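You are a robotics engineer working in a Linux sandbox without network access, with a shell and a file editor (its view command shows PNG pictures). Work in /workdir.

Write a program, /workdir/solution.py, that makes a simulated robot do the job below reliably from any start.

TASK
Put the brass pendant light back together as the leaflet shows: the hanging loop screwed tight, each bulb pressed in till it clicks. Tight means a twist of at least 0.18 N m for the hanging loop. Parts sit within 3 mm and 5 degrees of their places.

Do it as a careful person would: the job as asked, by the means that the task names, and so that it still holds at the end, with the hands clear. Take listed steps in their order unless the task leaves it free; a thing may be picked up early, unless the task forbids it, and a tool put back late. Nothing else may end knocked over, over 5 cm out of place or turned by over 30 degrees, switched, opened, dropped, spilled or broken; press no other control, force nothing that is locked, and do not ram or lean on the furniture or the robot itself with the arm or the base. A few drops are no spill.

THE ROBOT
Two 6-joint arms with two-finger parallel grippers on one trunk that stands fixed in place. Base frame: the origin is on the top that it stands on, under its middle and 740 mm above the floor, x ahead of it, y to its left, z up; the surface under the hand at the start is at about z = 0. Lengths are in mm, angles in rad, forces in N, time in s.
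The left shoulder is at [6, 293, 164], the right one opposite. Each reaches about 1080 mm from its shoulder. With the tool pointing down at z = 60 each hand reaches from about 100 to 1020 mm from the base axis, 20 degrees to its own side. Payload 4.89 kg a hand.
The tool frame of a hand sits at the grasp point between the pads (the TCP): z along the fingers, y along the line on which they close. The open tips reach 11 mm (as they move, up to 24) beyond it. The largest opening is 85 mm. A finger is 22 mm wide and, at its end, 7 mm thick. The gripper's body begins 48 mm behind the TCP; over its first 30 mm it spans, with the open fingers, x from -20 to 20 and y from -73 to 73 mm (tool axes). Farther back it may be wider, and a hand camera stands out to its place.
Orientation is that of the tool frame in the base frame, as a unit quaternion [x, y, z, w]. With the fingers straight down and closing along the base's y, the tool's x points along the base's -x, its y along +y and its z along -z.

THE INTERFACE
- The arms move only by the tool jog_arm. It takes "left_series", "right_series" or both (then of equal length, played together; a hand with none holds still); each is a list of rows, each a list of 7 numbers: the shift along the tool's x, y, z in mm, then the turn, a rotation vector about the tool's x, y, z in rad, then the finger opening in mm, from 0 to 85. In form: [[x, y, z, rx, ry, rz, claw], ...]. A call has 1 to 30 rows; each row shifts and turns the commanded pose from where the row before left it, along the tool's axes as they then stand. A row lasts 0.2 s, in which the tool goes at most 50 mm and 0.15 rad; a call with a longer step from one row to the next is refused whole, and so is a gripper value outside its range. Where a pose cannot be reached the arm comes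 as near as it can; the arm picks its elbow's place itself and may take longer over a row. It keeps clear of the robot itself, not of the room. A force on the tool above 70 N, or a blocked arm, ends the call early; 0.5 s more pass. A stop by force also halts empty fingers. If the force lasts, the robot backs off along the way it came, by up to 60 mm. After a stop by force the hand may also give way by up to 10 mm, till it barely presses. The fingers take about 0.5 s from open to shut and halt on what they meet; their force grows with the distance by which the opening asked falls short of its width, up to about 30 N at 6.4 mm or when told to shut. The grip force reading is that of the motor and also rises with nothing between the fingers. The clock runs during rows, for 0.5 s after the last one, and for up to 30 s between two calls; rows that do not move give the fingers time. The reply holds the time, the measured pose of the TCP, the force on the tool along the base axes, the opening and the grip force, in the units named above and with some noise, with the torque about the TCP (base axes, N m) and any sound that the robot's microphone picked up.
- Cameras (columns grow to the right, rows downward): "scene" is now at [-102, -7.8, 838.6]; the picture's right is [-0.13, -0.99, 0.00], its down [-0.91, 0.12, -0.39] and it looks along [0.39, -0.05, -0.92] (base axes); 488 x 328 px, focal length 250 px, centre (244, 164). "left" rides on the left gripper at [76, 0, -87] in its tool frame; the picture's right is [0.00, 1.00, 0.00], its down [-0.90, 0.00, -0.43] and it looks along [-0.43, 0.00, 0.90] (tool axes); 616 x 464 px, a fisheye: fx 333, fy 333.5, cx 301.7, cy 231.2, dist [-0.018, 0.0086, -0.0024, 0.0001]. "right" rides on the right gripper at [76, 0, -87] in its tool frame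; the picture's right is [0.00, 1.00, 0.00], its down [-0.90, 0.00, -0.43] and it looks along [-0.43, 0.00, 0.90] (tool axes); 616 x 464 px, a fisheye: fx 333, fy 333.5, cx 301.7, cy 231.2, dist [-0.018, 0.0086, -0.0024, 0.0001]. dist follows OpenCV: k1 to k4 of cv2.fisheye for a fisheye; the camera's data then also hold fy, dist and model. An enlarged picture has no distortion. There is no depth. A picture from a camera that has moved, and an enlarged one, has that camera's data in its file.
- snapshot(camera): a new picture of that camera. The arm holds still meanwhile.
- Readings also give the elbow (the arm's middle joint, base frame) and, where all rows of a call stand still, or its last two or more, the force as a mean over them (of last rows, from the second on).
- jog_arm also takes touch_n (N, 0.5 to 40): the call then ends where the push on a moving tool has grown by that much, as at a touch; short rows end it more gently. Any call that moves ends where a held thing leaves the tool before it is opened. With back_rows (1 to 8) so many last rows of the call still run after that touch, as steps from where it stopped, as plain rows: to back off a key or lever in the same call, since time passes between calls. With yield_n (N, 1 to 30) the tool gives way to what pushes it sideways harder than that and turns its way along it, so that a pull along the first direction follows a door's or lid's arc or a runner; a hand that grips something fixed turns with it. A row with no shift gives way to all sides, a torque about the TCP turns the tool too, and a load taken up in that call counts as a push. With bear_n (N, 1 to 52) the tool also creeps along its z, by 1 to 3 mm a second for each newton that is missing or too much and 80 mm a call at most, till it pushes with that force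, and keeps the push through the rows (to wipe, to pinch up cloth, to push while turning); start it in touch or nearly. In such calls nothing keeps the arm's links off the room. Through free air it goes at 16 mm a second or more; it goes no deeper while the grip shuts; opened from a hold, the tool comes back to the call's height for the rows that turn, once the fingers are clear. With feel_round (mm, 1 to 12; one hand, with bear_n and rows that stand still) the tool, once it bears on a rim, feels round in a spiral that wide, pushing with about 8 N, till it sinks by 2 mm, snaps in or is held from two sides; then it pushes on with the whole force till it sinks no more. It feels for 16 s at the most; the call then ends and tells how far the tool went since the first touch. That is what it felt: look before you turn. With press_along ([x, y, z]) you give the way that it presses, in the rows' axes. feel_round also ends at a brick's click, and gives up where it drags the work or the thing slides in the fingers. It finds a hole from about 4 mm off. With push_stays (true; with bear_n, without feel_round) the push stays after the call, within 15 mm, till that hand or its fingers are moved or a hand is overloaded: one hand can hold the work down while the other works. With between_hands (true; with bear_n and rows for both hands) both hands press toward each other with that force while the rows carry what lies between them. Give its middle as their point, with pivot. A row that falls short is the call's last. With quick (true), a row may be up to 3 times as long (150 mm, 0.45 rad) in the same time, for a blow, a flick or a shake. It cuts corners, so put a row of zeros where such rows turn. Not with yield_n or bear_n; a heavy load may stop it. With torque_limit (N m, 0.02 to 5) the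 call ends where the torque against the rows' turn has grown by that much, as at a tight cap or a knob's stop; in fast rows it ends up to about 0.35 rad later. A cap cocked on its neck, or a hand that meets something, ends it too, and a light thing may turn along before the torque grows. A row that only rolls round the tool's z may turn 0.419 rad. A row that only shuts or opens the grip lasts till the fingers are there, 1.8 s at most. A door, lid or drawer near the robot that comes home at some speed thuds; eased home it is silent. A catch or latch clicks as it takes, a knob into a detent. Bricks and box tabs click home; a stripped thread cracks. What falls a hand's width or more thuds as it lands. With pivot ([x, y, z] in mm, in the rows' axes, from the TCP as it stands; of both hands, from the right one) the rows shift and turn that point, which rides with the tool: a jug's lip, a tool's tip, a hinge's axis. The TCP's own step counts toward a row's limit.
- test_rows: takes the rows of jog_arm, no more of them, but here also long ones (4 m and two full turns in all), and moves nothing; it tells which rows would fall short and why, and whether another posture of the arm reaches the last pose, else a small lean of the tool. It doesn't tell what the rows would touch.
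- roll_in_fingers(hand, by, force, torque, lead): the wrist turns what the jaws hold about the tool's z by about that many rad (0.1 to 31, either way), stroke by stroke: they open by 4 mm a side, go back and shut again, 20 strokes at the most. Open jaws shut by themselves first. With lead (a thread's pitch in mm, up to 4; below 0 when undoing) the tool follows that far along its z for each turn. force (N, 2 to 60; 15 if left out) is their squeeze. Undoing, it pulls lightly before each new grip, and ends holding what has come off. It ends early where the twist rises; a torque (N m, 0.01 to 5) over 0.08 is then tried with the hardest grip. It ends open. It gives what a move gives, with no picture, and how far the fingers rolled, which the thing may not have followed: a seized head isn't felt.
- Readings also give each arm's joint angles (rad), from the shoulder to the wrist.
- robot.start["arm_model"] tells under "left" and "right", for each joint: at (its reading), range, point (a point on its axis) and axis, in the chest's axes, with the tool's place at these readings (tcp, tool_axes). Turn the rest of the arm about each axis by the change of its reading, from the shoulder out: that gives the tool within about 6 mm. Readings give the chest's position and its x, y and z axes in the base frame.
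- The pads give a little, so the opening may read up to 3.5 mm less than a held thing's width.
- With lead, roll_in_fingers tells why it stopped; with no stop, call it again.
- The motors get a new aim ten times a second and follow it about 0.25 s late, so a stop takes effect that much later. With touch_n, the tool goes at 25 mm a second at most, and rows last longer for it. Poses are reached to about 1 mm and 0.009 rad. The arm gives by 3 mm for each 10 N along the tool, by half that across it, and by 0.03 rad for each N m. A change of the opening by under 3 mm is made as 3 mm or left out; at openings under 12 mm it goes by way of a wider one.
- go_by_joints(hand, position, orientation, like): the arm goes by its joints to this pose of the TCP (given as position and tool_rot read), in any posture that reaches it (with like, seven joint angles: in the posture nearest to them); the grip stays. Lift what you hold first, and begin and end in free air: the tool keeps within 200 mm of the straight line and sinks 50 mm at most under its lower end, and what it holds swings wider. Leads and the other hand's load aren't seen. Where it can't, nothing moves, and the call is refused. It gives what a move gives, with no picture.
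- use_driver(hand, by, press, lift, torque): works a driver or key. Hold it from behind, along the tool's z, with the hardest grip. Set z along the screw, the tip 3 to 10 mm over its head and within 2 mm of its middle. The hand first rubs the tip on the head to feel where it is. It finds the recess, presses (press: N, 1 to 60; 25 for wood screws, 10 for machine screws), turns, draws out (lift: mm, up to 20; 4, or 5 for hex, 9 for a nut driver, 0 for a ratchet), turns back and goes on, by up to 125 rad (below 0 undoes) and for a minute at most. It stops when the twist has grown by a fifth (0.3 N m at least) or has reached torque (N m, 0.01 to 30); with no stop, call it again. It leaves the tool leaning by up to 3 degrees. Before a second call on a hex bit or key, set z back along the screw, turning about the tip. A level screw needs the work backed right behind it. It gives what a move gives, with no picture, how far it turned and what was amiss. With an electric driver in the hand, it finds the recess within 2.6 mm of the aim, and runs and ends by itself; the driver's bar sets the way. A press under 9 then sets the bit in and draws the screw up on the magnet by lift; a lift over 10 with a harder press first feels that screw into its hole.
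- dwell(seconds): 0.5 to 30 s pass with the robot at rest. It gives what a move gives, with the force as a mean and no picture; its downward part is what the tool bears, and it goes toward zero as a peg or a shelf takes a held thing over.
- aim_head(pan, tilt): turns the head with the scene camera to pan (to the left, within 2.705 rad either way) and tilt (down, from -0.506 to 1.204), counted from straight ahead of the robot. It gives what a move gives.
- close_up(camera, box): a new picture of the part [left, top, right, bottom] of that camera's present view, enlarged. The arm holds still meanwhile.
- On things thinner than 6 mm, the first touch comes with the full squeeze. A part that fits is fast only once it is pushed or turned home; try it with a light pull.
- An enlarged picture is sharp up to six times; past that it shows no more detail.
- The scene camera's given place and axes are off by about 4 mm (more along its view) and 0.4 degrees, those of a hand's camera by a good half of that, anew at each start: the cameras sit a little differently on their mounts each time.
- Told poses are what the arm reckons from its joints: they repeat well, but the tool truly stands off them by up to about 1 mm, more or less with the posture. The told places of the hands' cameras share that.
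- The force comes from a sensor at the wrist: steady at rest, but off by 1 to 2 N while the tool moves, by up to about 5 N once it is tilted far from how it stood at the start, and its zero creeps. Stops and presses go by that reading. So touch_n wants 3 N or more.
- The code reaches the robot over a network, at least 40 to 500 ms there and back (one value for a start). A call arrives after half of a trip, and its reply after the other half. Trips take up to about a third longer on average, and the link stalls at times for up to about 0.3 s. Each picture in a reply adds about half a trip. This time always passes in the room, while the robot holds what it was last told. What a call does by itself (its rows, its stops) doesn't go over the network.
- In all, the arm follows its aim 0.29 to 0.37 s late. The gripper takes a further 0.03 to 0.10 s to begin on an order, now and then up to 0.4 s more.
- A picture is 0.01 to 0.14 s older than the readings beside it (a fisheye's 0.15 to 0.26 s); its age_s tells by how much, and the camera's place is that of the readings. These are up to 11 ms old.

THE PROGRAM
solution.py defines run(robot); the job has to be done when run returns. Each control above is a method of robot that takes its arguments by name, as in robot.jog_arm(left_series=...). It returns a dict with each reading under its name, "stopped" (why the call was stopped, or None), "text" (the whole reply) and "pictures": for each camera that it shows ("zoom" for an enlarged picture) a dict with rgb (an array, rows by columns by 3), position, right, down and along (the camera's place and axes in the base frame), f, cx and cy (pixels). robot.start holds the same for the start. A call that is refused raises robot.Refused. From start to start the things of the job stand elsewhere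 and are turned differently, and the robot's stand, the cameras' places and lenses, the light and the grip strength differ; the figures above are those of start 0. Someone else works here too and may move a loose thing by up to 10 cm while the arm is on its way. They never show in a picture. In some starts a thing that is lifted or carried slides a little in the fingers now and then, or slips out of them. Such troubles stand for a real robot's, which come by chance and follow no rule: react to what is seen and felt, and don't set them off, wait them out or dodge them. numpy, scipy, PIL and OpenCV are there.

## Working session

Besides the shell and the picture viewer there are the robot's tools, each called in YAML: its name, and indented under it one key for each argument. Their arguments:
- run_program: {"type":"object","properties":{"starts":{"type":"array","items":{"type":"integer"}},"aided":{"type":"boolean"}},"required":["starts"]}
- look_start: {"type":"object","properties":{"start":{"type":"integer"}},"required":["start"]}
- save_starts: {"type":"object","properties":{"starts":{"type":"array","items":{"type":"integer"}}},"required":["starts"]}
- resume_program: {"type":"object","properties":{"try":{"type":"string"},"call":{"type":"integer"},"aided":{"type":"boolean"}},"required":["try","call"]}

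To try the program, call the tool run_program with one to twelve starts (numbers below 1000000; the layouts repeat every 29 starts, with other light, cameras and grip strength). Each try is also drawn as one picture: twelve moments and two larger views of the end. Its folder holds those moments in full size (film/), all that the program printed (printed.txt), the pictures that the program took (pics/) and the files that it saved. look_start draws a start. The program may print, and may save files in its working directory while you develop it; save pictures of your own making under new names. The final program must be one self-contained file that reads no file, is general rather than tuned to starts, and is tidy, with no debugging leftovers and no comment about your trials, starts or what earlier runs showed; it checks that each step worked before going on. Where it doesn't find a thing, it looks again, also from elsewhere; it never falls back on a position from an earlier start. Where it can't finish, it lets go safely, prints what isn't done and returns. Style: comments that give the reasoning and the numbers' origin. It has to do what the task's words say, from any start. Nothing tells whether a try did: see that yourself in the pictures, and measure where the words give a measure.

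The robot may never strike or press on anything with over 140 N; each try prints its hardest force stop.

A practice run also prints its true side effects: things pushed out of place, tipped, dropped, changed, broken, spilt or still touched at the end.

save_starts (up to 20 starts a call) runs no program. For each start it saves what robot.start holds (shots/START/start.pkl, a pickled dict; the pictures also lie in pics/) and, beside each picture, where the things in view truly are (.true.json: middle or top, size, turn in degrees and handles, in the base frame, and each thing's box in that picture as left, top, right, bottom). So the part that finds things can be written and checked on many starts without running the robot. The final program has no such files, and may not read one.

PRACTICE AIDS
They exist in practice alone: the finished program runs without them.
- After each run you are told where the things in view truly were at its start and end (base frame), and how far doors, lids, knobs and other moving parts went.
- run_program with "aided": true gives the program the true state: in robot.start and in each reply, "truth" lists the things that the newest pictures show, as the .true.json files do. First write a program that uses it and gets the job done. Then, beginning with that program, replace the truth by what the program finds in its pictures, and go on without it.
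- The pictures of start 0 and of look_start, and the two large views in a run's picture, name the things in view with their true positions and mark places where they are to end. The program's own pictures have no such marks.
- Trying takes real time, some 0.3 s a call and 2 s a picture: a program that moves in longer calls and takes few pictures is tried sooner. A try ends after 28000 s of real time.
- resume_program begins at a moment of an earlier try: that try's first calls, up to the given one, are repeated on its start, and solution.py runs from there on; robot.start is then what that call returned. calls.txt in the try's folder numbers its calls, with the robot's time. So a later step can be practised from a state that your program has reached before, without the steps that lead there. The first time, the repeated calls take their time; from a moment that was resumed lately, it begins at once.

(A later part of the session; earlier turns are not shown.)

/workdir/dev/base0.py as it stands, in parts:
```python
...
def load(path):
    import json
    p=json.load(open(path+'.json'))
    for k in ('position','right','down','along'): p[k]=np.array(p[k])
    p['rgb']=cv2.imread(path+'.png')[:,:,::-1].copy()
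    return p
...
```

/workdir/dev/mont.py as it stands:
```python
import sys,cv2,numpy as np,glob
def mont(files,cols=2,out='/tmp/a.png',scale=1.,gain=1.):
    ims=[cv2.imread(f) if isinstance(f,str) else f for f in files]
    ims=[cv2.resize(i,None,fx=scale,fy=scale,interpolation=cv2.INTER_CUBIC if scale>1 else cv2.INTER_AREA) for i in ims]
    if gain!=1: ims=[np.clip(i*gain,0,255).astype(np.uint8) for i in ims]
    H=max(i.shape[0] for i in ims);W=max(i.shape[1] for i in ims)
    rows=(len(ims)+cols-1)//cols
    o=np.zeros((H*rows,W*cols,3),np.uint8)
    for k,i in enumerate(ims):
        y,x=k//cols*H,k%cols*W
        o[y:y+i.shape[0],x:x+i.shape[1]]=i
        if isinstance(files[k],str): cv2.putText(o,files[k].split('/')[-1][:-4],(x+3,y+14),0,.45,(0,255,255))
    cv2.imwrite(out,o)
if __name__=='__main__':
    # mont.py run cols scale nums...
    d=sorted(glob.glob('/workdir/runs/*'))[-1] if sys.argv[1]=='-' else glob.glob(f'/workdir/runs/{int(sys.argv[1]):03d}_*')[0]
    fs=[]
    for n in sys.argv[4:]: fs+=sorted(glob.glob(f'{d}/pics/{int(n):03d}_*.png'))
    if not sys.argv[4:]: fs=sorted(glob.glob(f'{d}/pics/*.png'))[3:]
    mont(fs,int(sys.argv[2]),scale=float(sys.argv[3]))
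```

```bash
cd /workdir; cat src/d_kin.py src/e_arm.py
```

```text
# ----------------------------------------------------------------------------------------------
# The arms. Link lengths and joint ranges are those of robot.start["arm_model"]; its third joint
# is fixed and left out. Link thicknesses and the gripper's shape were measured in pictures.
# ----------------------------------------------------------------------------------------------

SIDE = {"left": 1, "right": -1}
OTHER = {"left": "right", "right": "left"}
SHOULDER = {hand: vec(60, 420 * side, 164) for hand, side in SIDE.items()}
UPPER_ARM, FOREARM, WRIST_OFFSET, WRIST_LINK, HAND_LENGTH = 425.0, 392.0, 134.0, 100.0, 242.0
# The ranges less a little. The elbow and the middle wrist joint also stay off their stretched
# positions, where a small step of the tool needs a large one of the joints.
JOINT_LOW = vec(-2.92, -1.60, 0.30, -1.10, 0.30, -3.00)
JOINT_HIGH = vec(2.92, 1.90, 2.82, 4.70, 2.84, 3.00)


def arm_chain(hand, joints):
    """For rows of joint angles: the TCP, the tool's axes and the links as (end, end, radius)."""
    side, q = SIDE[hand], np.atleast_2d(joints).T[..., None]
    ahead = np.cos(q[0]) * vec(1, 0, 0) - side * np.sin(q[0]) * vec(0, 1, 0)
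    across = -side * np.cross(UP, ahead)

    def ray(angle):
        return np.sin(angle) * ahead + np.cos(angle) * UP

    shoulder = SHOULDER[hand] + 0 * ahead
    elbow = shoulder + UPPER_ARM * ray(q[1])
    first = elbow + FOREARM * ray(q[1] + q[2]) + 7 * across
    second = first + (WRIST_OFFSET - 7) * across
    pitch = q[1] + q[2] - q[3] + np.pi / 2
    link = ray(pitch)
    third = second + WRIST_LINK * link
    z = ray(pitch + np.pi / 2) * np.sin(q[4]) + across * np.cos(q[4])
    x = -link * np.cos(q[5]) + side * np.cross(z, link) * np.sin(q[5])
    links = [(shoulder - 130 * UP, shoulder + 10 * UP, 64), (shoulder + 38 * across, shoulder + 152 * across, 61),
             (shoulder + 138 * across, elbow + 138 * across, 52), (elbow + 10 * across, elbow + 150 * across, 60),
             (elbow + 7 * across, first, 42), (first - 20 * across, second, 41),
             (second - 15 * link, third, 41), (third - 15 * z, third + 110 * z, 40)]
    return third + HAND_LENGTH * z, np.stack([x, np.cross(z, x), z], -1), links


def tool_pose(hand, joints):
    position, axes, _ = arm_chain(hand, joints)
    return position[0], axes[0]


def solve_joints(hand, positions, axes):
    """Joint angles for rows of tool poses, elbow up as at the start; NaN where there are none."""
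    side, positions = SIDE[hand], np.atleast_2d(positions)
    axes = np.broadcast_to(axes, (len(positions), 3, 3))
    x, z = axes[..., 0], axes[..., 2]
    wrist = positions - HAND_LENGTH * z - SHOULDER[hand]
    with np.errstate(invalid="ignore"):
        bearing = np.arctan2(wrist[:, 1], wrist[:, 0]) + side * np.arcsin(WRIST_OFFSET / norm(wrist[:, :2]))
        ahead = np.stack([np.cos(bearing), np.sin(bearing), 0 * bearing], 1)
        across = -side * np.cross(UP, ahead)
        bend = np.arccos(np.clip((z * across).sum(1), -1, 1))
        pitch = np.arctan2(-z[:, 2], (z * ahead).sum(1))
        link = np.sin(pitch)[:, None] * ahead + np.cos(pitch)[:, None] * UP
        wrist = wrist - WRIST_LINK * link
        out, up = (wrist * ahead).sum(1), wrist[:, 2]
        elbow = np.arccos((out ** 2 + up ** 2 - UPPER_ARM ** 2 - FOREARM ** 2) / (2 * UPPER_ARM * FOREARM))
        lift = np.arctan2(out, up) - np.arctan2(FOREARM * np.sin(elbow), UPPER_ARM + FOREARM * np.cos(elbow))
        roll = np.arctan2(side * (np.cross(link, x) * z).sum(1), -(link * x).sum(1))
        joints = np.stack([-side * bearing, lift, elbow, lift + elbow - pitch + np.pi / 2, bend, roll], 1)
        middle = (JOINT_LOW + JOINT_HIGH) / 2
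        joints = (joints - middle + np.pi) % (2 * np.pi) - np.pi + middle
        joints[~((joints >= JOINT_LOW) & (joints <= JOINT_HIGH)).all(1)] = np.nan
    return joints


def fingertip(opening):
    """How far the tips reach past the TCP: they swing on 57 mm links, 11 mm when open, 24 when shut."""
    return np.sqrt(57.15 ** 2 - (opening / 2 - 5.1) ** 2) - 32.8


def hand_balls(opening):
    """The gripper with its camera as balls (x, y, z, radius) in the tool's axes."""
    half, tip = opening / 2, fingertip(opening)
    finger = [(x, half + 3.4, tip - z, 3.5) for x in (-7.7, -2.6, 2.6, 7.7) for z in np.linspace(3.5, 38, 7)]
    finger += [(x, half + 9.6, tip - z, 3.8) for x in (-4, 4) for z in np.linspace(10, 40, 6)]
    joint, knuckle = vec(half + 7, tip - 44), vec(half + 25, tip - 50)
    for start, end, reach in ((joint, knuckle, 7), (joint, vec(12, -77), 12),
                              (knuckle, vec(55 + 0.13 * opening, -62 - 0.27 * opening), 10)):
        finger += [(x, *point, 8) for x in (-reach, 0, reach) for point in np.linspace(start, end, 4)]
    body = [(0, y, -63, 15) for y in (-14, 0, 14)] + [(0, y, -85, 20) for y in (-44, -22, 0, 22, 44)]
    body += [(*(27 * heading(a))[:2], -113, 13) for a in np.arange(8) * np.pi / 4]
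    body += [(-42, 0, -95, 19), (-42, 0, -110, 19), (52, 0, -116, 9), (82, 0, -99, 24)]
    return np.vstack([finger, np.array(finger) * vec(1, -1, 1, 1), body])


# ----------------------------------------------------------------------------------------------
# What the arms must keep clear of
# ----------------------------------------------------------------------------------------------

ROBOT_MARGIN = 22.0  # kept from the other arm; the robot itself refuses poses at about 15 mm
SELF_MARGIN = 30.0   # kept from the own base and upper arm; the robot refuses poses at 10 to 35 mm
LINK_MARGIN = 10.0   # the links are known less well than the hand, so they keep this much more
MAST = [(vec(0, 0, 100), vec(-180, 0, 850), 24), (vec(-150, 0, 850), vec(-110, 0, 850), 70)] \
    + [(vec(-115, y, 95), vec(60, y, 95), 14) for y in (-19, 0, 19)]
MAST_FOOT = (0, 0, 53, 0, 90)
ROOM_REACH = 780.0   # shelves and other benches begin some 850 mm to either side of the lamp


def to_capsules(points, capsules):
    """Distance from each point to the nearest of the capsules (end, end, radius)."""
    nearest = np.full(points.shape[:-1], np.inf)
    for start, end, radius in capsules:
        if np.ndim(start) > 1:  # a link that moves along with the rows of points
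            start, end = start[:, None], end[:, None]
        along, offset = end - start, points - start
        share = np.clip((offset * along).sum(-1) / np.maximum((along * along).sum(-1), 1e-9), 0, 1)
        nearest = np.minimum(nearest, norm(offset - share[..., None] * along) - radius)
    return nearest


def to_cylinders(points, cylinders):
    """Distance from each point to the nearest of the upright cylinders (x, y, radius, foot, top)."""
    x, y, radius, foot, top = np.array(cylinders, np.float32).T
    points = points.astype(np.float32)
    side = np.hypot(points[:, :1] - x, points[:, 1:2] - y) - radius
    end = np.maximum(foot - points[:, 2:], points[:, 2:] - top)
    return (np.hypot(np.maximum(side, 0), np.maximum(end, 0)) + np.minimum(np.maximum(side, end), 0)).min(1)


def to_box(points, centre, yaw, half, top):
    """Distance from each point to a box that stands on the table."""
    local = (points - centre) @ turn(yaw * UP)
    over = np.concatenate([abs(local[:, :2]) - half, local[:, 2:] - top], 1)
    return norm(np.maximum(over, 0)) + np.minimum(over.max(1), 0)


class Obstacles:
    """The room as one arm meets it, with the other arm at rest."""

    def __init__(self, hand, other_joints, lamp, leaflet, parts):
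        self.hand, self.lamp, self.leaflet = hand, lamp, leaflet
        self.cylinders, self.capsules = [MAST_FOOT], []
        self.cylinders += [(*SHOULDER[h][:2], 77, 0, 35) for h in SIDE]
        position, axes, links = arm_chain(OTHER[hand], other_joints)
        self.other_arm = [(start[0], end[0], radius) for start, end, radius in links]
        self.other_arm += [(position[0] + axes[0] @ vec(*start), position[0] + axes[0] @ vec(*end), radius)
                           for start, end, radius in (((0, -50, -5), (0, 50, -5), 30), ((0, -55, -60), (0, 55, -60), 35),
                                                      ((-40, 0, -100), (82, 0, -100), 26))]
        if lamp:
            self.cylinders += [(*lamp.centre[:2], 29, 0, HUB_TOP), (*lamp.centre[:2], ROD_RADIUS, 0, ROD_TOP)]
            for peg in range(3):
                x, y, _ = lamp.peg(peg)
                self.cylinders += [(x, y, SOCKET_RADIUS, 45, SOCKET_TOP), (x, y, FLANGE_RADIUS, FLANGE_TOP - 4, FLANGE_TOP)]
                line = [lamp.centre + reach * lamp.arm_direction(peg) + height * UP for reach, height in ARM_LINE]
                self.capsules += [(start, end, 5) for start, end in zip(line, line[1:])]
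        for part in parts:
            self.add(part)

    def add(self, part):
        kind = part.kind
        heights = np.linspace(0, kind.height, int(kind.height / 24) + 2)
        for low, high in zip(heights, heights[1:]):
            radius = kind.radius_at(np.linspace(low, high, 6)).max()
            ends = part.origin + np.outer([low, high], part.axis)
            if part.standing:
                self.cylinders.append((*ends[0, :2], radius, *sorted(ends[:, 2])))
            else:
                trim = min(0.6 * radius, (high - low) / 2) * part.axis
                self.capsules.append((ends[0] + trim * (low == 0), ends[1] - trim * (high == kind.height), radius + 1))

    def to_things(self, points):
        """Distance from points to the things on the table and to the camera mast."""
        nearest = to_capsules(points, MAST)
        low = points[:, 2] < LEAFLET_TOP + 90
        near = points[low]
        found = np.minimum(to_cylinders(near, self.cylinders), to_capsules(near, self.capsules))
        if self.lamp:
            found = np.minimum(found, to_box(near, self.lamp.centre, self.lamp.yaw, PLATE_HALF, PLATE_TOP))
            found = np.minimum(found, to_box(near, self.lamp.centre + RACK_OFFSET, self.lamp.yaw, RACK_HALF + 4, RACK_TOP))
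        if self.leaflet:
            # A wedge: the sheet leans back from its lower edge to its top.
            edge, yaw = self.leaflet
            back, along, up = ((near - edge) @ turn(yaw * UP)).T
            sheet = (up * LEAFLET_DEPTH - back * LEAFLET_TOP) / np.hypot(LEAFLET_DEPTH, LEAFLET_TOP)
            found = np.minimum(found, np.max([sheet, -back, back - LEAFLET_DEPTH - 30, abs(along) - LEAFLET_HALF,
                                              up - LEAFLET_TOP], 0) - 3)
        nearest[low] = np.minimum(nearest[low], found)
        return nearest

    def clearance(self, joints, opening, load=None):
        """For rows of joint angles: the smallest gap to anything, less the margins; -99 without a pose.

        load: balls in the tool's axes for a part in the fingers. The table counts only when it
        would be touched, because the fingertips have to come within a millimetre or two of it.
        """
        joints = np.atleast_2d(joints)
        result = np.full(len(joints), -99.0)
        valid = ~np.isnan(joints).any(1)
        if not valid.any():
            return result
        position, axes, links = arm_chain(self.hand, joints[valid])
        balls = hand_balls(opening) if load is None else np.vstack([hand_balls(opening), load])
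        points, radii = [position[:, None] + np.einsum("nij,mj->nmi", axes, balls[:, :3])], [balls[:, 3]]
        for start, end, radius in links[:0:-1]:
            shares = np.linspace(0, 1, int(norm(end[0] - start[0]) / 36) + 2)[:, None]
            points.append(start[:, None] + shares * (end - start)[:, None])
            radii.append(np.full(len(shares), float(radius)))
        in_hand, in_wrist = len(balls), sum(len(r) for r in radii[:4])
        points, radii = np.concatenate(points, 1), np.concatenate(radii)
        padded = radii + LINK_MARGIN * (np.arange(len(radii)) >= in_hand)
        gap = (self.to_things(points.reshape(-1, 3)).reshape(points.shape[:2]) - padded).min(1)
        # Every fourth ball of the hand is enough against the robot, with its wide margins.
        few = np.r_[0:in_hand - 4:4, in_hand - 4:len(radii)] if load is not None else np.r_[0:in_hand - 20:4, in_hand - 20:len(radii)]
        few = np.union1d(few, np.flatnonzero(radii > 9))
        wrist, hand = few[few < in_wrist], few[few < in_hand]
        robot = np.min([(to_capsules(points[:, few], self.other_arm) - radii[few]).min(1) - ROBOT_MARGIN,
                        (to_capsules(points[:, wrist], links[:3]) - radii[wrist]).min(1) - SELF_MARGIN,
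                        (to_capsules(points[:, hand], links[3:5]) - radii[hand]).min(1) - ROBOT_MARGIN], 0)
        if self.lamp:
            robot = np.minimum(robot, ROOM_REACH - (abs(points[..., 1] - self.lamp.centre[1]) + radii).max(1))
        # Where the margins to the robot are kept, they shall not pass for a narrow gap.
        gap = np.minimum(gap, np.where(robot < 0, robot, robot + 12))
        floor = (points[..., 2] - padded - 5 * (radii > 12)).min(1)
        result[valid] = np.where(floor < 0.3, np.minimum(gap, floor - 1), gap)
        return result


# ----------------------------------------------------------------------------------------------
# Paths
# ----------------------------------------------------------------------------------------------

ROW_SHIFT, ROW_TURN = 48.0, 0.145  # just under the limits of a row


def rows_needed(hand, start, end):
    """How many rows a straight move in joint angles takes."""
    position, axes, _ = arm_chain(hand, np.linspace(start, end, 9))
    shifts = norm(np.diff(position, axis=0))
    turns = np.arccos(np.clip((np.einsum("nij,nij->n", axes[1:], axes[:-1]) - 1) / 2, -1, 1))
    return max(1, int(np.ceil(8.3 * max(shifts.max() / ROW_SHIFT, turns.max() / ROW_TURN))))


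def shifted(hand, joints, shifts):
    """Joint angles for the same tool axes at each of the shifts from the pose of `joints`."""
    position, axes = tool_pose(hand, joints)
    found = solve_joints(hand, position + np.atleast_2d(shifts), axes)
    with np.errstate(invalid="ignore"):
        found[abs(found - joints).max(1) > 1.5] = np.nan  # a joint would have to go the other way round
    return found


def find_path(obstacles, start, goal, opening, load=None):
    """Corner points, in joint angles, of a free path; None if none is found.

    The hand goes straight if it can, else it rises at both ends, no more than it must;
    failing that it goes by way of one more point, drawn at random.
    """
    hand = obstacles.hand
    at_ends = obstacles.clearance([start, goal], opening, load)
    ends = np.array([tool_pose(hand, start)[0], tool_pose(hand, goal)[0]])

    def free(first, second):
        joints = np.linspace(first, second, 3 * rows_needed(hand, first, second) + 1)
        for some in (joints[2::5], joints):
            if len(some):
                # 15 mm all the way, but no more than an end has itself while the hand is near that end.
                away = norm(arm_chain(hand, some)[0][:, None] - ends)
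                if (obstacles.clearance(some, opening, load) < np.minimum(15, (at_ends - 1.5 + away / 6).min(1))).any():
                    return False
        return True

    def raised(joints, level):
        """The steps straight up to this level, as far as they are free."""
        rise = level - tool_pose(hand, joints)[0][2]
        steps = [joints]
        if rise > 5:
            for step in shifted(hand, joints, np.outer(np.linspace(0, rise, int(rise / 47) + 2)[1:], UP)):
                if np.isnan(step).any() or not free(steps[-1], step):
                    break
                steps.append(step)
        return steps

    if free(start, goal):
        return [start, goal]
    options = []
    for level in np.arange(ends[:, 2].min() + 45, max(ends[:, 2].max() + 60, 480), 45):
        options.append((raised(start, level), raised(goal, level)[::-1]))
        if free(options[-1][0][-1], options[-1][1][0]):
            return options[-1][0] + options[-1][1]
    random = np.random.default_rng(0)
    for spread in (0.3, 0.3, 0.6, 0.6, 1.0, 1.0):
        up, down = options[random.integers(len(options) // 2, len(options))]
        between = up[-1] + random.uniform(0, 1, (60, 6)) * (down[0] - up[-1]) + random.normal(0, spread, (60, 6))
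        between = np.clip(between, JOINT_LOW, JOINT_HIGH)
        between = between[obstacles.clearance(between, opening, load) > 15]
        for point in sorted(between, key=lambda q: rows_needed(hand, up[-1], q) + rows_needed(hand, q, down[0])):
            if free(up[-1], point) and free(point, down[0]):
                return up + [point] + down
    return None


class Arm:
    """One arm: turns poses into rows, and keeps track of the commanded pose that rows start from."""

    def __init__(self, robot, hand, readings):
        self.robot, self.hand, self.readings = robot, hand, readings
        self.position, self.axes = self.measured
        self.opening = float(np.clip(self.read("width"), 0, 85))

    def read(self, name):
        return np.array(self.readings[f"{self.hand}_{name}"], float)

    @property
    def measured(self):
        return self.read("position"), Rotation.from_quat(self.read("tool_rot")).as_matrix()

    @property
    def joints(self):
        return np.delete(self.read("joint angles"), 2)

    def line(self, position, axes=None, step=ROW_SHIFT, start=None):
        """Poses, one for each row, straight to this pose from `start` or the commanded pose."""
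        first, first_axes = start or (self.position, self.axes)
        rotation = np.zeros(3) if axes is None else turn_between(first_axes, axes)
        count = int(np.ceil(max(norm(position - first) / step, norm(rotation) / ROW_TURN, 1e-6)))
        return [(first + (position - first) * share, first_axes @ turn(rotation * share))
                for share in np.arange(1, count + 1) / count]

    def along(self, corners, goal):
        """Poses, one for each row, along a path in joint angles and on to the exact pose `goal`."""
        poses = [(self.position, self.axes)]
        for first, second in zip(corners, corners[1:]):
            position, axes, _ = arm_chain(self.hand, np.linspace(first, second, rows_needed(self.hand, first, second) + 1)[1:])
            poses += zip(position, axes)
        poses[-1] = goal
        return [pose for before, after in zip(poses, poses[1:]) for pose in self.line(*after, step=49.5, start=before)]

    def rows(self, poses, openings):
        before = [(self.position, self.axes)] + list(poses[:-1])
        return [[*map(float, axes.T @ (pose[0] - position)), *map(float, turn_between(axes, pose[1])), float(opening)]
                for (position, axes), pose, opening in zip(before, poses, openings)]

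    def can_reach(self, poses):
        """Asks the robot whether it would follow these poses (thinned out to the rows of one call)."""
        poses = [poses[i] for i in np.unique(np.linspace(0, len(poses) - 1, 30).round().astype(int))]
        try:
            reply = self.robot.test_rows(**{f"{self.hand}_series": self.rows(poses, [self.opening] * len(poses))})
        except self.robot.Refused:
            return False
        return "fall short" not in reply["text"]

    def play(self, poses, opening=None, **options):
        """Runs one row for each pose. Returns why the robot stopped early, or None.

        opening: one value for all rows or one for each. Raises Trouble if a pose was out of reach.
        """
        openings = np.broadcast_to(self.opening if opening is None else opening, len(poses))
        for first in range(0, len(poses), 30):
            some = slice(first, first + 30)
            reply = self.robot.jog_arm(**{f"{self.hand}_series": self.rows(poses[some], openings[some])}, **options)
            self.position, self.axes = poses[some][-1]
            self.opening = float(openings[some][-1])
            self.take(reply)
            if reply["stopped"]:
                return reply["stopped"]
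            if "out of reach" in reply["text"]:
                self.position, self.axes = self.measured
                raise Trouble(f"the {self.hand} hand cannot reach a pose: " + reply["text"].splitlines()[-1])
        return None

    def take(self, reply):
        """Notes a reply's readings; after a stop the robot's commanded pose is the measured one."""
        self.readings.update(reply)
        if reply["stopped"]:
            self.position, self.axes = self.measured

    def glide(self, poses, opening=None):
        """A move through free air, where any stop is trouble."""
        stopped = self.play(poses, opening)
        if stopped:
            raise Trouble(f"the {self.hand} hand was stopped: {stopped}")
        # Rounded readings let the reckoned command drift. The arm itself rests within 0.5 mm and
        # 0.009 rad of the command, so only a part of the difference is taken over.
        position, axes = self.measured
        self.position = self.position + 0.5 * (position - self.position)
        self.axes = self.axes @ turn(0.15 * turn_between(self.axes, axes))

    def stay(self, rows=1):
        return [(self.position, self.axes)] * rows
```

```bash
cd /workdir; cat src/f_camera.py src/g_fit.py src/h_plan.py
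```

```text
# ----------------------------------------------------------------------------------------------
# Pictures
# ----------------------------------------------------------------------------------------------

# A hand camera's nominal place and axes (right, down, along) in the tool's axes, and its lens.
MOUNT = vec(75.7, 0, -87)
MOUNT_AXES = np.array([[0, 1, 0], [-0.9028, 0, -0.43], [-0.43, 0, 0.9028]]).T


class Picture:
    """A picture with its camera: a pinhole, or a fisheye where `dist` is given."""

    def __init__(self, data):
        self.rgb = np.asarray(data["rgb"], np.float32)
        self.position = np.array(data["position"], float)
        self.axes = np.array([data["right"], data["down"], data["along"]], float).T
        self.focal, self.centre = vec(data["f"], data.get("fy", data["f"])), vec(data["cx"], data["cy"])
        self.dist = data.get("dist")
        self.size = vec(self.rgb.shape[1], self.rgb.shape[0])

    def placed(self, position, axes):
        """The same picture with its camera at another pose, as for another frame of reference."""
        moved = copy.copy(self)
        moved.position, moved.axes = position, axes
        return moved

    def bent(self, angle):
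        return np.polyval([*self.dist[::-1], 1], angle ** 2)

    def project(self, points):
        local = (points - self.position) @ self.axes
        if self.dist is None:
            return local[..., :2] / np.maximum(local[..., 2:], 1e-6) * self.focal + self.centre
        angle = np.arctan2(norm(local[..., :2]), local[..., 2])
        return unit(local[..., :2]) * (angle * self.bent(angle))[..., None] * self.focal + self.centre

    def rays(self, pixels):
        flat = (pixels - self.centre) / self.focal
        angle = np.arctan(norm(flat))
        if self.dist is not None:
            for _ in range(5):
                angle = norm(flat) / self.bent(angle)
        return np.concatenate([unit(flat) * np.sin(angle)[..., None], np.cos(angle)[..., None]], -1) @ self.axes.T

    def shows(self, pixels, border=2):
        return ((pixels >= border) & (pixels <= self.size - 1 - border)).all(-1)

    def box(self, points, margin):
        """A square for close_up round these points, kept inside the picture."""
        pixels = self.project(points)
        low, high = pixels.min(0), pixels.max(0)
        # An enlarged picture is sharp up to six times, so a smaller box would gain nothing.
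        side = np.clip((high - low).max() + 2 * margin, self.size[0] / 6, self.size[1] - 2)
        corner = np.clip((low + high - side) / 2, 0, self.size - 1 - side)
        return [int(v) for v in (*corner, *(corner + side))]


def sample(image, pixels):
    """The image between its pixels; zero outside."""
    flat = pixels.reshape(-1, 2).astype(np.float32)
    count = len(flat)
    flat = np.resize(flat, (-(-count // 1000), 1000, 2))
    values = cv2.remap(image, flat, None, cv2.INTER_LINEAR, borderMode=cv2.BORDER_CONSTANT)
    return values.reshape(-1, *image.shape[2:])[:count].reshape(*pixels.shape[:-1], *image.shape[2:])


def edge_field(image, blur):
    """For each pixel (a, b, c): an edge with the normal (x, y) scores a x² + b x y + c y², up to 1.

    The colour gradient is measured against the strongest one close by, so that a faint outline
    counts about as much as a glint, and against the picture's own grain.
    """
    smooth = cv2.GaussianBlur(image, (0, 0), blur)
    x, y = (cv2.Sobel(smooth, cv2.CV_32F, *order, scale=blur / 8) for order in ((1, 0), (0, 1)))
    field = np.dstack([(x * x).sum(2), 2 * (x * y).sum(2), (y * y).sum(2)])
    power = field[..., 0] + field[..., 2]
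    width = 2 * int(1.5 * blur + 0.5) + 1
    peak = cv2.dilate(power, cv2.getStructuringElement(cv2.MORPH_ELLIPSE, (width, width)))
    return field / (peak + 8 * np.percentile(power[::4, ::4], 35) + 3)[..., None]


def fit_outline(picture, outline, posed, reach, levers):
    """Moves a model till its edges lie on the picture's. Returns its values and the share of edges found.

    outline(camera): points on the edges that a camera at that place sees, and the edges' directions
    posed(values):   the model's origin and axes for some values, all zero at the first guess
    reach, levers:   for each value how far to search, and how many mm of edge one unit of it moves
    """
    values, reach, levers = np.zeros(len(reach)), np.array(reach, float), np.array(levers, float)
    per_mm = picture.focal[0] / norm(posed(values)[0] - picture.position)
    # The steps shrink from about a sixth of the reach to a fraction of a pixel.
    step = max((reach * levers).max() / (12 if len(reach) < 3 else 6), 0.5 / per_mm)
    counts, fields = np.ceil(reach * levers / step).astype(int), {}
    candidates = [values]
    while True:
        blur = round(max(1.3, 0.65 * step * per_mm), 1)
        if blur not in fields:
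            fields[blur] = edge_field(picture.rgb, blur)
        moves = np.array(list(itertools.product(*(range(-n, n + 1) for n in counts)))) * step / levers
        found = []
        for values in candidates:
            origin, axes = posed(values)
            points, directions = outline((picture.position - origin) @ axes)

            def seen(change, shift=0.0):
                origin, axes = posed(values + change)
                return picture.project(origin + (points + shift) @ axes.T)

            pixels = seen(0)
            x, y = unit(seen(0, 0.1 * directions) - pixels).T
            weights = np.stack([y * y, -x * y, x * x], 1).astype(np.float32)
            slopes = np.array([(seen(change) - seen(-change)) / (2 * change.sum()) for change in np.diag(1 / levers)])
            shown = max(picture.shows(pixels).sum(), len(pixels) / 2, 1)
            scores = (sample(fields[blur], pixels + np.tensordot(moves, slopes, 1)) * weights).sum((1, 2)) / shown
            # The best few separate peaks are followed up, as the first steps are coarse.
            for _ in range(3 if len(candidates) == 1 and step * per_mm > 2.5 else 1):
                best = scores.argmax()
                found.append((scores[best], values + moves[best]))
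                scores[(abs(moves - moves[best]) * levers).max(1) < 2.1 * step] = -1
        found.sort(key=lambda pair: -pair[0])
        if step * per_mm < 0.3:
            return found[0][1], float(found[0][0])
        candidates = [values for _, values in found[:3 if step * per_mm > 2.5 else 1]]
        step, counts = step / 2, np.full(len(reach), 3 if len(reach) < 4 else 2)


def outline_of(bodies, screens=(), spacing=1.5):
    """The outline function for fit_outline: the edges of `bodies` that neither they nor `screens` hide."""
    def outline(camera):
        points, directions = (np.vstack(found) for found in zip(*(body.edges(camera, spacing) for body in bodies)))
        sight = points[:, None] + unit(camera - points)[:, None] * np.r_[0:6:0.5, 6:70:1.0, 70:120:2.0][:, None]
        hidden = np.any([body.holds(sight).any(1) for body in (*bodies, *screens)], 0)
        return points[~hidden], directions[~hidden]
    return outline


def find_mount(picture, opening):
    """A hand camera's true place and axes in the tool's axes, from the light strips on the pads' sides.

    The strips lie 11 mm to the camera's side of the tool, 1.45 to 6.65 mm behind the pads' faces,
    and end 37 mm behind the fingertips.
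    """
    tip, half = fingertip(opening), opening / 2
    points, outward = [], []
    for side in (-1, 1):
        for z in np.linspace(tip - 34, tip - 11, 24):
            points += [(11, side * (half + 1.45), z), (11, side * (half + 6.65), z)]
            outward += [(0, -side, 0), (0, side, 0)]
        points += [(11, side * (half + y), tip - 37) for y in np.linspace(2.8, 5.4, 6)]
        outward += [(0, 0, -1)] * 6
    points, outward, grey = np.array(points), np.array(outward, float), picture.rgb.mean(2)

    def camera(error):
        return picture.placed(MOUNT + error[:3], turn(error[3:6]) @ MOUNT_AXES)

    pixels = camera(np.zeros(6)).project(points)
    along = unit(camera(np.zeros(6)).project(points + 0.1 * np.cross(outward, vec(1, 0, 0))) - pixels)
    normals = along[:, ::-1] * vec(1, -1)
    normals *= np.sign(((camera(np.zeros(6)).project(points + 0.1 * outward) - pixels) * normals).sum(1))[:, None]

    def contrast(error):
        pixels = camera(error).project(points)
        return np.minimum(sample(grey, pixels - 2 * normals) - sample(grey, pixels + 2 * normals), 60).mean()

    steps = np.arange(-6, 6.1, 0.75)
    error = max((np.r_[MOUNT_AXES @ shift, 0, 0, 0, 0] for shift in itertools.product(steps, steps, (-4, 0, 4))), key=contrast)
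    for reach in (4, 2.5, 2):
        offsets = np.arange(-reach - 3, reach + 3.01, 0.25)
        pixels = camera(error).project(points)
        fall = -gaussian_filter1d(sample(grey, pixels[:, None] + offsets[:, None] * normals[:, None]), 4, axis=1, order=1)
        fall[:, abs(offsets) > reach] = 0
        weight = np.maximum(fall - 0.5 * fall.max(1, keepdims=True), 0) * (abs(offsets - offsets[fall.argmax(1), None]) < 2)
        edges = pixels + normals * (weight @ offsets / np.maximum(weight.sum(1), 1e-9))[:, None]

        def misfit(error):
            # error[6] lets blur widen the strips. The mount is off by some 2.5 mm and 0.003 rad.
            off = ((camera(error).project(points) - edges) * normals).sum(1) + error[6]
            return np.r_[off / 0.4, error[:3] / 2.5, error[3:6] / 0.003, error[6] / 0.3]

        error = least_squares(misfit, error, loss="soft_l1").x
    if np.median(abs(misfit(error))) > 1.5:
        raise Trouble("the pads are not seen clearly")
    return camera(error).position, camera(error).axes


# ----------------------------------------------------------------------------------------------
# Close measurements in enlarged pictures
# ----------------------------------------------------------------------------------------------

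class Fingers:
    """The fingers as a screen in front of a part; `origin` and `axes` are the part's, in the tool's axes."""

    def __init__(self, opening, origin, axes):
        self.half, self.tip, self.origin, self.axes = opening / 2, fingertip(opening), origin, axes

    def holds(self, points):
        x, y, z = np.moveaxis(self.origin + points @ self.axes.T, -1, 0)
        return (abs(x) < 11.5) & (abs(abs(y) - self.half - 7) < 7.3) & (z < self.tip + 0.5)


def fit_held(picture, held, opening, reach=1.0):
    """Measures a part between the pads, in a picture that is placed in the tool's axes.

    The pads leave it free to slide along x and z and to swing about y. Returns it and the share of edges found.
    """
    kind, pivot = held.kind, held.origin + held.kind.grip * held.axis
    level = unit(np.cross(vec(0, 1, 0), held.axis))
    frame = np.stack([level, np.cross(held.axis, level), held.axis], 1)

    def posed(values):
        axes = turn(vec(0, values[2], 0)) @ frame
        return pivot + vec(values[0], 0, values[1]) - kind.grip * axes[:, 2], axes

    outline = outline_of(kind.bodies, [Fingers(opening, held.origin, frame)])
    lever = max(kind.radius, kind.height / 3)
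    values, share = fit_outline(picture, outline, posed, reach * vec(4, 4, 0.15), (1, 1, lever))
    origin, axes = posed(values)
    return Part(kind, origin, axes[:, 2]), share


# ----------------------------------------------------------------------------------------------
# Grasps
# ----------------------------------------------------------------------------------------------

PAD_HALF = 11.0


def lean_of(held):
    """The lean of the tool at which a part, given in the tool's axes, stands upright."""
    return np.arctan2(-held.axis[0], -held.axis[2])


def grasp_pose(part, spin, lean):
    """The tool's pose to take a part, and the part in the tool's axes.

    lean: the tool's lean once the part is upright; spin: its yaw about the part's axis
    """
    kind = part.kind
    axes = axes_about(part.axis) @ tool_axes(spin, lean)
    point = part.origin + kind.grip * part.axis
    # The grip point lies `aside` from the pad's lower long edge and `inset` from its end;
    # nearer to that corner where the corner would else come within 1 mm of the table.
    sine, cosine, room = abs(axes[2, 0]), -axes[2, 2], point[2] - 1
    aside, inset = PAD_HALF, kind.inset
    if aside * sine + inset * cosine > room:
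        aside = np.clip(room / max(2 * sine, 1e-6), 5, PAD_HALF)
        inset = (room - aside * sine) / cosine
    position = point - axes @ vec(np.sign(axes[2, 0]) * (aside - PAD_HALF), 0, fingertip(kind.width) - inset)
    return position, axes, Part(kind, (part.origin - position) @ axes, part.axis @ axes)


def upright_pose(held, foot, yaw):
    """The tool's pose that holds a part upright with the middle of its lower end at `foot`."""
    axes = tool_axes(yaw, lean_of(held))
    axes = turn(np.cross(axes @ held.axis, UP)) @ axes
    return foot - axes @ held.origin, axes
```

```bash
cd /workdir; cat dev/lib.py dev/xc.py dev/sheet.py
```

```text
import glob, os
for _f in sorted(glob.glob('/workdir/src/[a-x]_*.py')): exec(compile(open(_f).read(),_f,'exec'),globals())
np.set_printoptions(precision=2, suppress=True, linewidth=170)
import pickle, json, time
from mont import mont
def loadpic(path):
    p=json.load(open(path+'.json')); p['rgb']=cv2.imread(path+'.png')[:,:,::-1].copy(); return Picture(p)
def rundir(n): return glob.glob(f'/workdir/runs/{n:03d}_*')[0]
def runpic(n,k): return loadpic(glob.glob(f'{rundir(n)}/pics/{k:03d}_*.png')[0][:-4])
def startof(s): return pickle.load(open(f'/workdir/shots/{s}/start.pkl','rb'))
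def mounted(pic,mount):
    "told camera pose -> calibrated"
    R=pic.axes@MOUNT_AXES.T; tcp=pic.position-R@MOUNT
    return pic.placed(tcp+R@mount[0],R@mount[1]),tcp,R
def draw(pic,outline,origin,axes,im=None,col=(0,0,255),gain=1.):
    if im is None: im=np.clip(pic.rgb[:,:,::-1]*gain,0,255).astype(np.uint8).copy()
    P,_=outline((pic.position-origin)@axes)
    for u,v in pic.project(origin+P@axes.T): cv2.circle(im,(int(u*16),int(v*16)),14,col,-1,cv2.LINE_AA,4)
    return im
def label(im,t):
    cv2.putText(im,t,(4,im.shape[0]-8),0,.7,(0,255,255),2); return im
def runpics(n,M):
    "calibrated pictures of an experiment run: {call: (picture, readings)}"
    log=pickle.load(open(rundir(n)+'/log.pkl','rb')); fs=[f for f in sorted(glob.glob(rundir(n)+'/pics/*.png')) if '/000_' not in f][-len(log):]; out={}
    for f,(h,r) in zip(fs,log):
        p=loadpic(f[:-4]); R=p.axes@MOUNT_AXES.T
        out[int(os.path.basename(f)[:3])]=(p.placed(np.array(r[h+'_position'])+R@M[h][0],R@M[h][1]),r)
    return out
def mounts(s):
    st=startof(s); return {h:find_mount(Picture(st['pictures'][h]),st[h+'_width']) for h in SIDE}
def rect(pic,O,U,V,ur,vr,sc=3,grid=10,gain=1.,lab=2):
    us=np.arange(ur[0],ur[1],1/sc); vs=np.arange(vr[1],vr[0],-1/sc); uu,vv=np.meshgrid(us,vs)
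    m=pic.project(np.array(O,float)+uu[...,None]*np.array(U,float)+vv[...,None]*np.array(V,float)).astype(np.float32)
    im=np.clip(cv2.remap(pic.rgb[:,:,::-1].copy(),m[...,0],m[...,1],cv2.INTER_CUBIC)*gain,0,255).astype(np.uint8); o=im.copy()
    for u in range(int(np.ceil(ur[0]/grid))*grid,int(ur[1]),grid):
        x=int(round((u-ur[0])*sc)); cv2.line(o,(x,0),(x,o.shape[0]),(0,255,255) if u%(grid*lab)==0 else (0,140,140))
    for v in range(int(np.ceil(vr[0]/grid))*grid,int(vr[1]),grid):
        y=int(round((vr[1]-v)*sc)); cv2.line(o,(0,y),(o.shape[1],y),(0,255,255) if v%(grid*lab)==0 else (0,140,140))
    o=cv2.addWeighted(o,.3,im,.7,0)
    for u in range(int(np.ceil(ur[0]/grid/lab))*grid*lab,int(ur[1]),grid*lab): cv2.putText(o,str(u),(int((u-ur[0])*sc)-8,12),0,.4,(0,255,0))
    for v in range(int(np.ceil(vr[0]/grid/lab))*grid*lab,int(vr[1]),grid*lab): cv2.putText(o,str(v),(0,int((vr[1]-v)*sc)+4),0,.4,(0,255,0))
    return o
def frame_of(held):
    level = unit(np.cross(vec(0, 1, 0), held.axis)); return np.stack([level, np.cross(held.axis, level), held.axis], 1)
def drawheld(p,f,w,gain=1.3):
    F=frame_of(f); return draw(p,outline_of(f.kind.bodies,[Fingers(w,f.origin,F)]),f.origin,F,gain=gain)
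np.set_printoptions(precision=2, suppress=True, linewidth=170)
import pickle
T11=dict(dish=[(304,42),(167,53),(182,233)],sleeve=[(288,149),(454,-273),(338,248)],shade=[(336,-256),(529,-290),(468,-426)],column=[(404,74)],collar=[(420,144)])
def lying(kind,c,head,rise=0.):
    ax=heading(np.radians(head))*np.cos(rise)+UP*np.sin(rise)
    return Part(kind,vec(*c)-ax*kind.height/2,ax)
def cam_pose(c,target,flipped=True):
    al=unit(target-c); dn=unit(UP-al*al[2])*(1 if flipped else -1)
    R=Rotation.from_matrix(np.stack([np.cross(dn,al),dn,al],1)@MOUNT_AXES.T).as_matrix()
    return c-R@MOUNT,R
class X:
    def __init__(s,robot,mounts=None):
        s.robot=robot; s.r=dict(robot.start); s.arms={h:Arm(robot,h,s.r) for h in SIDE}
        s.M={'left':(MOUNT+vec(-2.19,-.71,3.14),MOUNT_AXES@turn(vec(0,2.45,1)/1000)),'right':(MOUNT+vec(-.87,1.49,-2.54),MOUNT_AXES@turn(vec(.13,.75,-1.18)/1000))}
        s.lamp=Lamp((299.3,-131.1),0.); s.leaflet=(vec(503,170,0),0.)
        K=dict(dish=DISH,sleeve=SLEEVE,shade=SHADE,column=COLUMN,collar=COLLAR)
        s.p={f'{n}{i}':Part(K[n],(*c,0)) for n in K for i,c in enumerate(T11[n])}
        for i,(c,y) in enumerate((((449,-335,9.5),51),((221,-184,9.5),49),((351,-365,9.5),-5))): s.p[f'bulb{i}']=lying(BULB,c,y+180)
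        s.p['loop']=lying(LOOP,(150,-179,9.3),-168,-.3)
        s.load={h:None for h in SIDE}
        for a in s.arms.values():
            if a.read('grasp_force')>10: a.opening=0.
    def obs(s,h): return Obstacles(h,s.arms[OTHER[h]].joints,s.lamp,s.leaflet,s.p.values())
    def say(s,h,t=''):
        a=s.arms[h]; print(f"t={s.r['time_s']} {h} {t} pos {a.read('position')} err {a.measured[0]-a.position} {turn_between(a.axes,a.measured[1])*1000} F {a.read('contact_force')} M {a.read('moment')} w {a.read('width')} g {a.read('grasp_force')} stop {str(s.r.get("stopped"))[:17]}",
            [l[:150] for l in s.r['text'].split('\n') if not re.match(r'(left|right)[_ ](?!hand)|time_s|chest|head |stopped in',l)])
    def go(s,h,p,R,w=None,still=0):
        a=s.arms[h]; p=np.array(p,float); q=solve_joints(h,p,R)[0]; w=a.opening if w is None else w
        path=None if np.isnan(q).any() else find_path(s.obs(h),a.joints,q,max(w,float(a.read('width'))),s.load[h])
        if path is None: print('NO PATH',h,p,q,s.obs(h).clearance([a.joints,q],w,s.load[h])); raise Trouble('no path')
        a.glide(a.along(path,(p,R))+[(p,R)]*still,w); s.say(h,f'go({len(path)})')
    def line(s,h,p,R=None,w=None,step=45,still=0,t='line',**kw):
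        a=s.arms[h]; poses=a.line(np.array(p,float),R,step); st=a.play(poses+poses[-1:]*still,w,**kw); s.say(h,t); return st
    def hold(s,h,w,n=3,**kw):
        a=s.arms[h]; a.play(a.stay(n),w,**kw); s.say(h,'hold')
    def pic(s,h,P=None,size=30):
        a=s.arms[h]; p,R=a.measured
        if P is None: d=s.robot.snapshot(camera=h)['pictures'][h]
        else:
            c=Picture(dict(rgb=np.zeros((464,616,3)),position=p+R@s.M[h][0],right=R@MOUNT_AXES[:,0],down=R@MOUNT_AXES[:,1],along=R@MOUNT_AXES[:,2],f=333,cx=301.7,cy=231.2,dist=[-0.018,0.0086,-0.0024,0.0001]))
            d=s.robot.close_up(camera=h,box=c.box(np.array(P,float)+size*np.vstack([np.eye(3),-np.eye(3)]),2))['pictures']['zoom']
        d=Picture(d); R=d.axes@MOUNT_AXES.T
        s.log=getattr(s,'log',[]); s.log.append((h,dict(s.r,pictures=None))); pickle.dump(s.log,open('log.pkl','wb'))
        return d.placed(p+R@s.M[h][0],R@s.M[h][1])
    def aim(s,h,local,target):
        a=s.arms[h]
        for i in range(3):
            p,R=a.measured; e=target-(p+R@local); print('   aim err',e)
            if norm(e[:2])<.2: break
            a.play(a.line(a.position+e)*3)
    def vline(s,h,p,R,w,load=None,up=80):
        q=solve_joints(h,p+np.outer(np.linspace(0,up,9),UP),R); return s.obs(h).clearance(q,w,load).min()
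    def fitted(s):
        s.p['column0']=Part(COLUMN,s.lamp.centre+62*UP); s.p['collar0']=Part(COLLAR,s.lamp.centre+132*UP)
        s.p['dish0']=Part(DISH,s.lamp.peg(0)+66*UP); s.p['sleeve0']=Part(SLEEVE,s.lamp.peg(0)+71*UP)
    def park(s,h): s.go(h,(450,500*SIDE[h],400),tool_axes(0))
    def pick(s,h,name,deg,look=True,gap=14,spin=None):
        part=s.p[name]; k=part.kind
        p,R,held=grasp_pose(part,(0 if deg>0 else np.pi) if spin is None else spin,np.radians(deg))
        s.go(h,p+110*UP,R,85,still=2)
        if look: s.pic(h,part.middle,k.height*.7)
        del s.p[name]
        s.line(h,p+25*UP,w=k.width+gap,still=1); s.line(h,p,step=5,touch_n=6); s.hold(h,0)
        s.load[h]=held.balls(); s.line(h,p+70*UP,still=1)
        return s.inhand(h,held)
    def inhand(s,h,held):
        p,R=s.arms[h].measured; pic=s.pic(h,p+R@held.middle,max(held.kind.height*.62,held.kind.radius*1.3))
        f,sh=fit_held(pic.placed(*s.M[h]),held,float(s.arms[h].read('width')))
        print('   held',held.origin,round(lean_of(held),3),'->',f.origin,round(lean_of(f),3),round(sh,2)); return held,f
    def lay(s,h,name,held,new,deg):
        p,R,_=grasp_pose(new,0 if deg>0 else np.pi,np.radians(deg))
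        s.go(h,p+70*UP,R); s.line(h,p+5*UP); s.line(h,p-2*UP,step=3,touch_n=4); s.hold(h,held.kind.width+14); s.load[h]=None; s.line(h,p+80*UP); s.p[name]=new
    def side(s,o,T,bearings,dists=(240,300,360),ups=(30,70,120)):
        a=s.arms[o]; ob=s.obs(o)
        for b,u,d,fl in itertools.product(bearings,ups,dists,(True,False)):
            p,R=cam_pose(T+d*heading(np.radians(b))+u*UP,T,fl); q=solve_joints(o,p,R)[0]
            if ob.clearance(q,85)[0]<25: continue
            path=find_path(ob,a.joints,q,85)
            if path is None: continue
            poses=a.along(path,(p,R))
            if not a.can_reach(poses): print('robot refuses',b,u,d,fl); continue
            a.glide(poses+poses[-1:]*2,85); s.say(o,f'side {b,u,d,fl}'); return True
        print('no side view')
import sys; sys.path.insert(0,'/workdir/dev')
from lib import *
n=int(sys.argv[1]); fs=[f for f in sorted(glob.glob(rundir(n)+'/pics/*.png')) if '/000_' not in f]
if sys.argv[4:]: fs=[f for f in fs if any(int(a.split('-')[0])<=int(os.path.basename(f)[:3])<=int(a.split('-')[-1]) for a in sys.argv[4:])]
mont(fs,int(sys.argv[2]),scale=float(sys.argv[3]),gain=1.3)
```

View /workdir/start0/pics/000_scene.png

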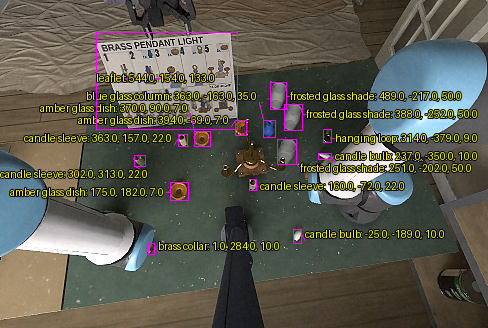

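View /workdir/shots/11/pics/000_left.png

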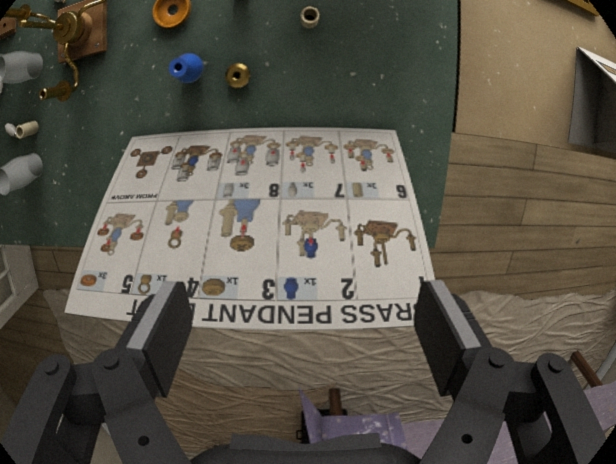

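```bash
cd /workdir; ls runs; ls shots/11 shots/11/pics; cat dev/mont.py; python3 - <<'E'
import json
L=json.load(open('layouts.json'))
print(type(L), len(L))
k=list(L)[0] if isinstance(L,dict) else 0
print(k, L[k])
E
cat shots/11/pics/000_scene.true.json | head -c 1200; for d in runs/*; do echo $d $(ls $d/pics | wc -l); done
```

```text
003_start9
004_start0
005_start0
006_start11
007_start11
008_start11
009_start11
010_start11
011_start11
012_start11
013_start11
014_start11
015_start11
016_start11
shots/11:
pics
start.pkl

shots/11/pics:
000_left.json
000_left.png
000_left.true.json
000_right.json
000_right.png
000_right.true.json
000_scene.json
000_scene.png
000_scene.true.json
import sys,cv2,numpy as np,glob
def mont(files,cols=2,out='/tmp/a.png',scale=1.,gain=1.):
    ims=[cv2.imread(f) if isinstance(f,str) else f for f in files]
    ims=[cv2.resize(i,None,fx=scale,fy=scale,interpolation=cv2.INTER_CUBIC if scale>1 else cv2.INTER_AREA) for i in ims]
    if gain!=1: ims=[np.clip(i*gain,0,255).astype(np.uint8) for i in ims]
    H=max(i.shape[0] for i in ims);W=max(i.shape[1] for i in ims)
    rows=(len(ims)+cols-1)//cols
    o=np.zeros((H*rows,W*cols,3),np.uint8)
    for k,i in enumerate(ims):
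        y,x=k//cols*H,k%cols*W
        o[y:y+i.shape[0],x:x+i.shape[1]]=i
        if isinstance(files[k],str): cv2.putText(o,files[k].split('/')[-1][:-4],(x+3,y+14),0,.45,(0,255,255))
    cv2.imwrite(out,o)
if __name__=='__main__':
    # mont.py run cols scale nums...
    d=sorted(glob.glob('/workdir/runs/*'))[-1] if sys.argv[1]=='-' else glob.glob(f'/workdir/runs/{int(sys.argv[1]):03d}_*')[0]
    fs=[]
    for n in sys.argv[4:]: fs+=sorted(glob.glob(f'{d}/pics/{int(n):03d}_*.png'))
    if not sys.argv[4:]: fs=sorted(glob.glob(f'{d}/pics/*.png'))[3:]
    mont(fs,int(sys.argv[2]),scale=float(sys.argv[3]))
<class 'dict'> 29
0 [{'name': 'amber glass dish', 'centre': [175.0, 182.0, 7.0], 'size': [58.0, 58.0, 14.0], 'yaw': -167.0, 'tilt': 0, 'foot_top_z': [0.0, 14.0], 'box': [571, -40, 618, 14]}, {'name': 'candle sleeve', 'centre': [363.0, 157.0, 22.0], 'size': [24.0, 24.0, 44.0], 'yaw': 113.0, 'tilt': 0, 'foot_top_z': [0.0, 45.0], 'box': [579, 57, 610, 87]}, {'name': 'frosted glass shade', 'centre': [388.0, -252.0, 50.0], 'size': [58.0, 58.0, 100.0], 'yaw': 69.0, 'tilt': 0, 'foot_top_z': [0.0, 100.0], 'box': [373, 7, 438, 62]}, {'name': 'amber glass dish', 'centre': [394.0, -69.0, 7.0], 'size': [58.0, 58.0, 14.0], 'yaw': -169.0, 'tilt': 0, 'foot_top_z': [0.0, 14.0], 'box': [477, 38, 520, 83]}, {'name': 'candle sleeve', 'centre': [160.0, -72.0, 22.0], 'size': [24.0, 24.0, 44.0], 'yaw': 37.0, 'tilt': 0, 'foot_top_z': [0.0, 45.0], 'box': [473, -88, 522, -47]}, {'name': 'frosted glass shade', 'centre': [489.0, -217.0, 50.0], 'size': [58.0, 58.0, 100.0], 'yaw': 60.0, 'tilt': 0, 'foot_top_z': [0.0, 100.0], 'box': [396, 86, 457, 135]}, {'name': 'amber glass dish', 'centre': [370.0, 90.0, 7.0], 'size': [58.0, 58.0, 14.0], 'yaw': 93.0, 'tilt': 0, 'foot_top_z': [0.0, 14.0], 'box': [547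, 43, 584, 89]}, {'name': 'candle sleeve', 'centre': [302.0, 313.0, 22.0], 'size': [24.0, 24.0, 44.0], 'yaw': 0.0, 'tilt': 0, 'foot_top_z': [0.0, 45.0], 'box': [620, 45, 651, 80]}, {'name': 'frosted glass shade', 'centre': [251.0, -202.0, 50.0], 'size': [58.0, 58.0, 100.0], 'yaw': 109.0, 'tilt': 0, 'foot_top_z': [0.0, 100.0], 'box': [395, -84, 482, -10]}, {'name': 'blue glass column', 'centre': [363.0, -163.0, 35.0], 'size': [42.0, 42.0, 70.0], 'yaw': -120.0, 'tilt': 0, 'foot_top_z': [0.0, 70.0], 'box': [434, 11, 480, 50]}, {'name': 'brass collar', 'centre': [1.0, 284.0, 10.0], 'size': [35.0, 35.0, 20.0], 'yaw': -93.0, 'tilt': 0, 'foot_top_z': [0.0, 20.0]}, {'name': 'candle bulb', 'centre': [210.0, -483.0, 10.0], 'size': [19.0, 19.0, 47.0], 'yaw': -15.0, 'tilt': 90, 'foot_top_z': [0.0, 19.0], 'box': [225, -80, 245, -53]}, {'name': 'candle bulb', 'centre': [237.0, -350.0, 10.0], 'size': [19.0, 19.0, 47.0], 'yaw': 65.0, 'tilt': 90, 'foot_top_z': [0.0, 19.0], 'box': [311, -64, 342, -48]}, {'name': 'candle bulb', 'centre': [-25.0, -189.0, 10.0], 'size': [19.0, 19.0, 47.0], 'yaw': 143.0, 'tilt': 90, 'foot_top_z': [0.0, 19.0]}, {'name': 'hanging loop', 'centre': [314.0, -379.0, 9.0], 'size': [34.0, 26.0, 48.0], 'yaw': -99.0, 'tilt': 107, 'foot_top_z': [-11.0, 28.0], 'box': [295, -23, 319, 6]}, {'name': 'leaflet', 'centre': [544.0, 154.0, 133.0], 'size': [420.0, 193.0, 265.0], 'yaw': -91.0, 'tilt': 0, 'foot_top_z': [0.0, 265.0], 'box': [475, 87, 674, 258]}]
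{"time_s": 0.0, "things": [{"name": "amber glass dish", "centre": [304.0, 42.0, 7.0], "size": [58.0, 58.0, 14.0], "yaw": -57.0, "tilt": 0, "foot_top_z": [0.0, 14.0], "box": [199, 172, 213, 185]}, {"name": "candle sleeve", "centre": [454.0, -273.0, 22.0], "size": [24.0, 24.0, 44.0], "yaw": 76.0, "tilt": 0, "foot_top_z": [0.0, 45.0], "box": [263, 129, 269, 139]}, {"name": "frosted glass shade", "centre": [529.0, -290.0, 50.0], "size": [58.0, 58.0, 100.0], "yaw": 14.0, "tilt": 0, "foot_top_z": [0.0, 100.0], "box": [259, 106, 272, 128]}, {"name": "amber glass dish", "centre": [167.0, 53.0, 7.0], "size": [58.0, 58.0, 14.0], "yaw": -117.0, "tilt": 0, "foot_top_z": [0.0, 14.0], "box": [201, 202, 217, 217]}, {"name": "candle sleeve", "centre": [338.0, 248.0, 22.0], "size": [24.0, 24.0, 44.0], "yaw": -133.0, "tilt": 0, "foot_top_z": [0.0, 45.0], "box": [151, 176, 160, 186]}, {"name": "frosted glass shade", "centre": [336.0, -256.0, 50.0], "size": [58.0, 58.0, 100.0], "yaw": -21.0, "tilt": 0, "foot_top_z": [0.0, 100.0], "box": [264, 141, 278, 163]}, {"name": "amber glass dish", "centre": [182.0, 233.0, 7.0], "size": [58.0, 58.0, 14.0], "yaw": 157.0, "tilt": 0, "foot_top_z": [0.0, 14.0], "boxruns/003_start9 22
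runs/004_start0 22
runs/005_start0 20
runs/006_start11 48
runs/007_start11 84
runs/008_start11 36
runs/009_start11 6
runs/010_start11 62
runs/011_start11 12
runs/012_start11 14
runs/013_start11 16
runs/014_start11 14
runs/015_start11 12
runs/016_start11 30
```

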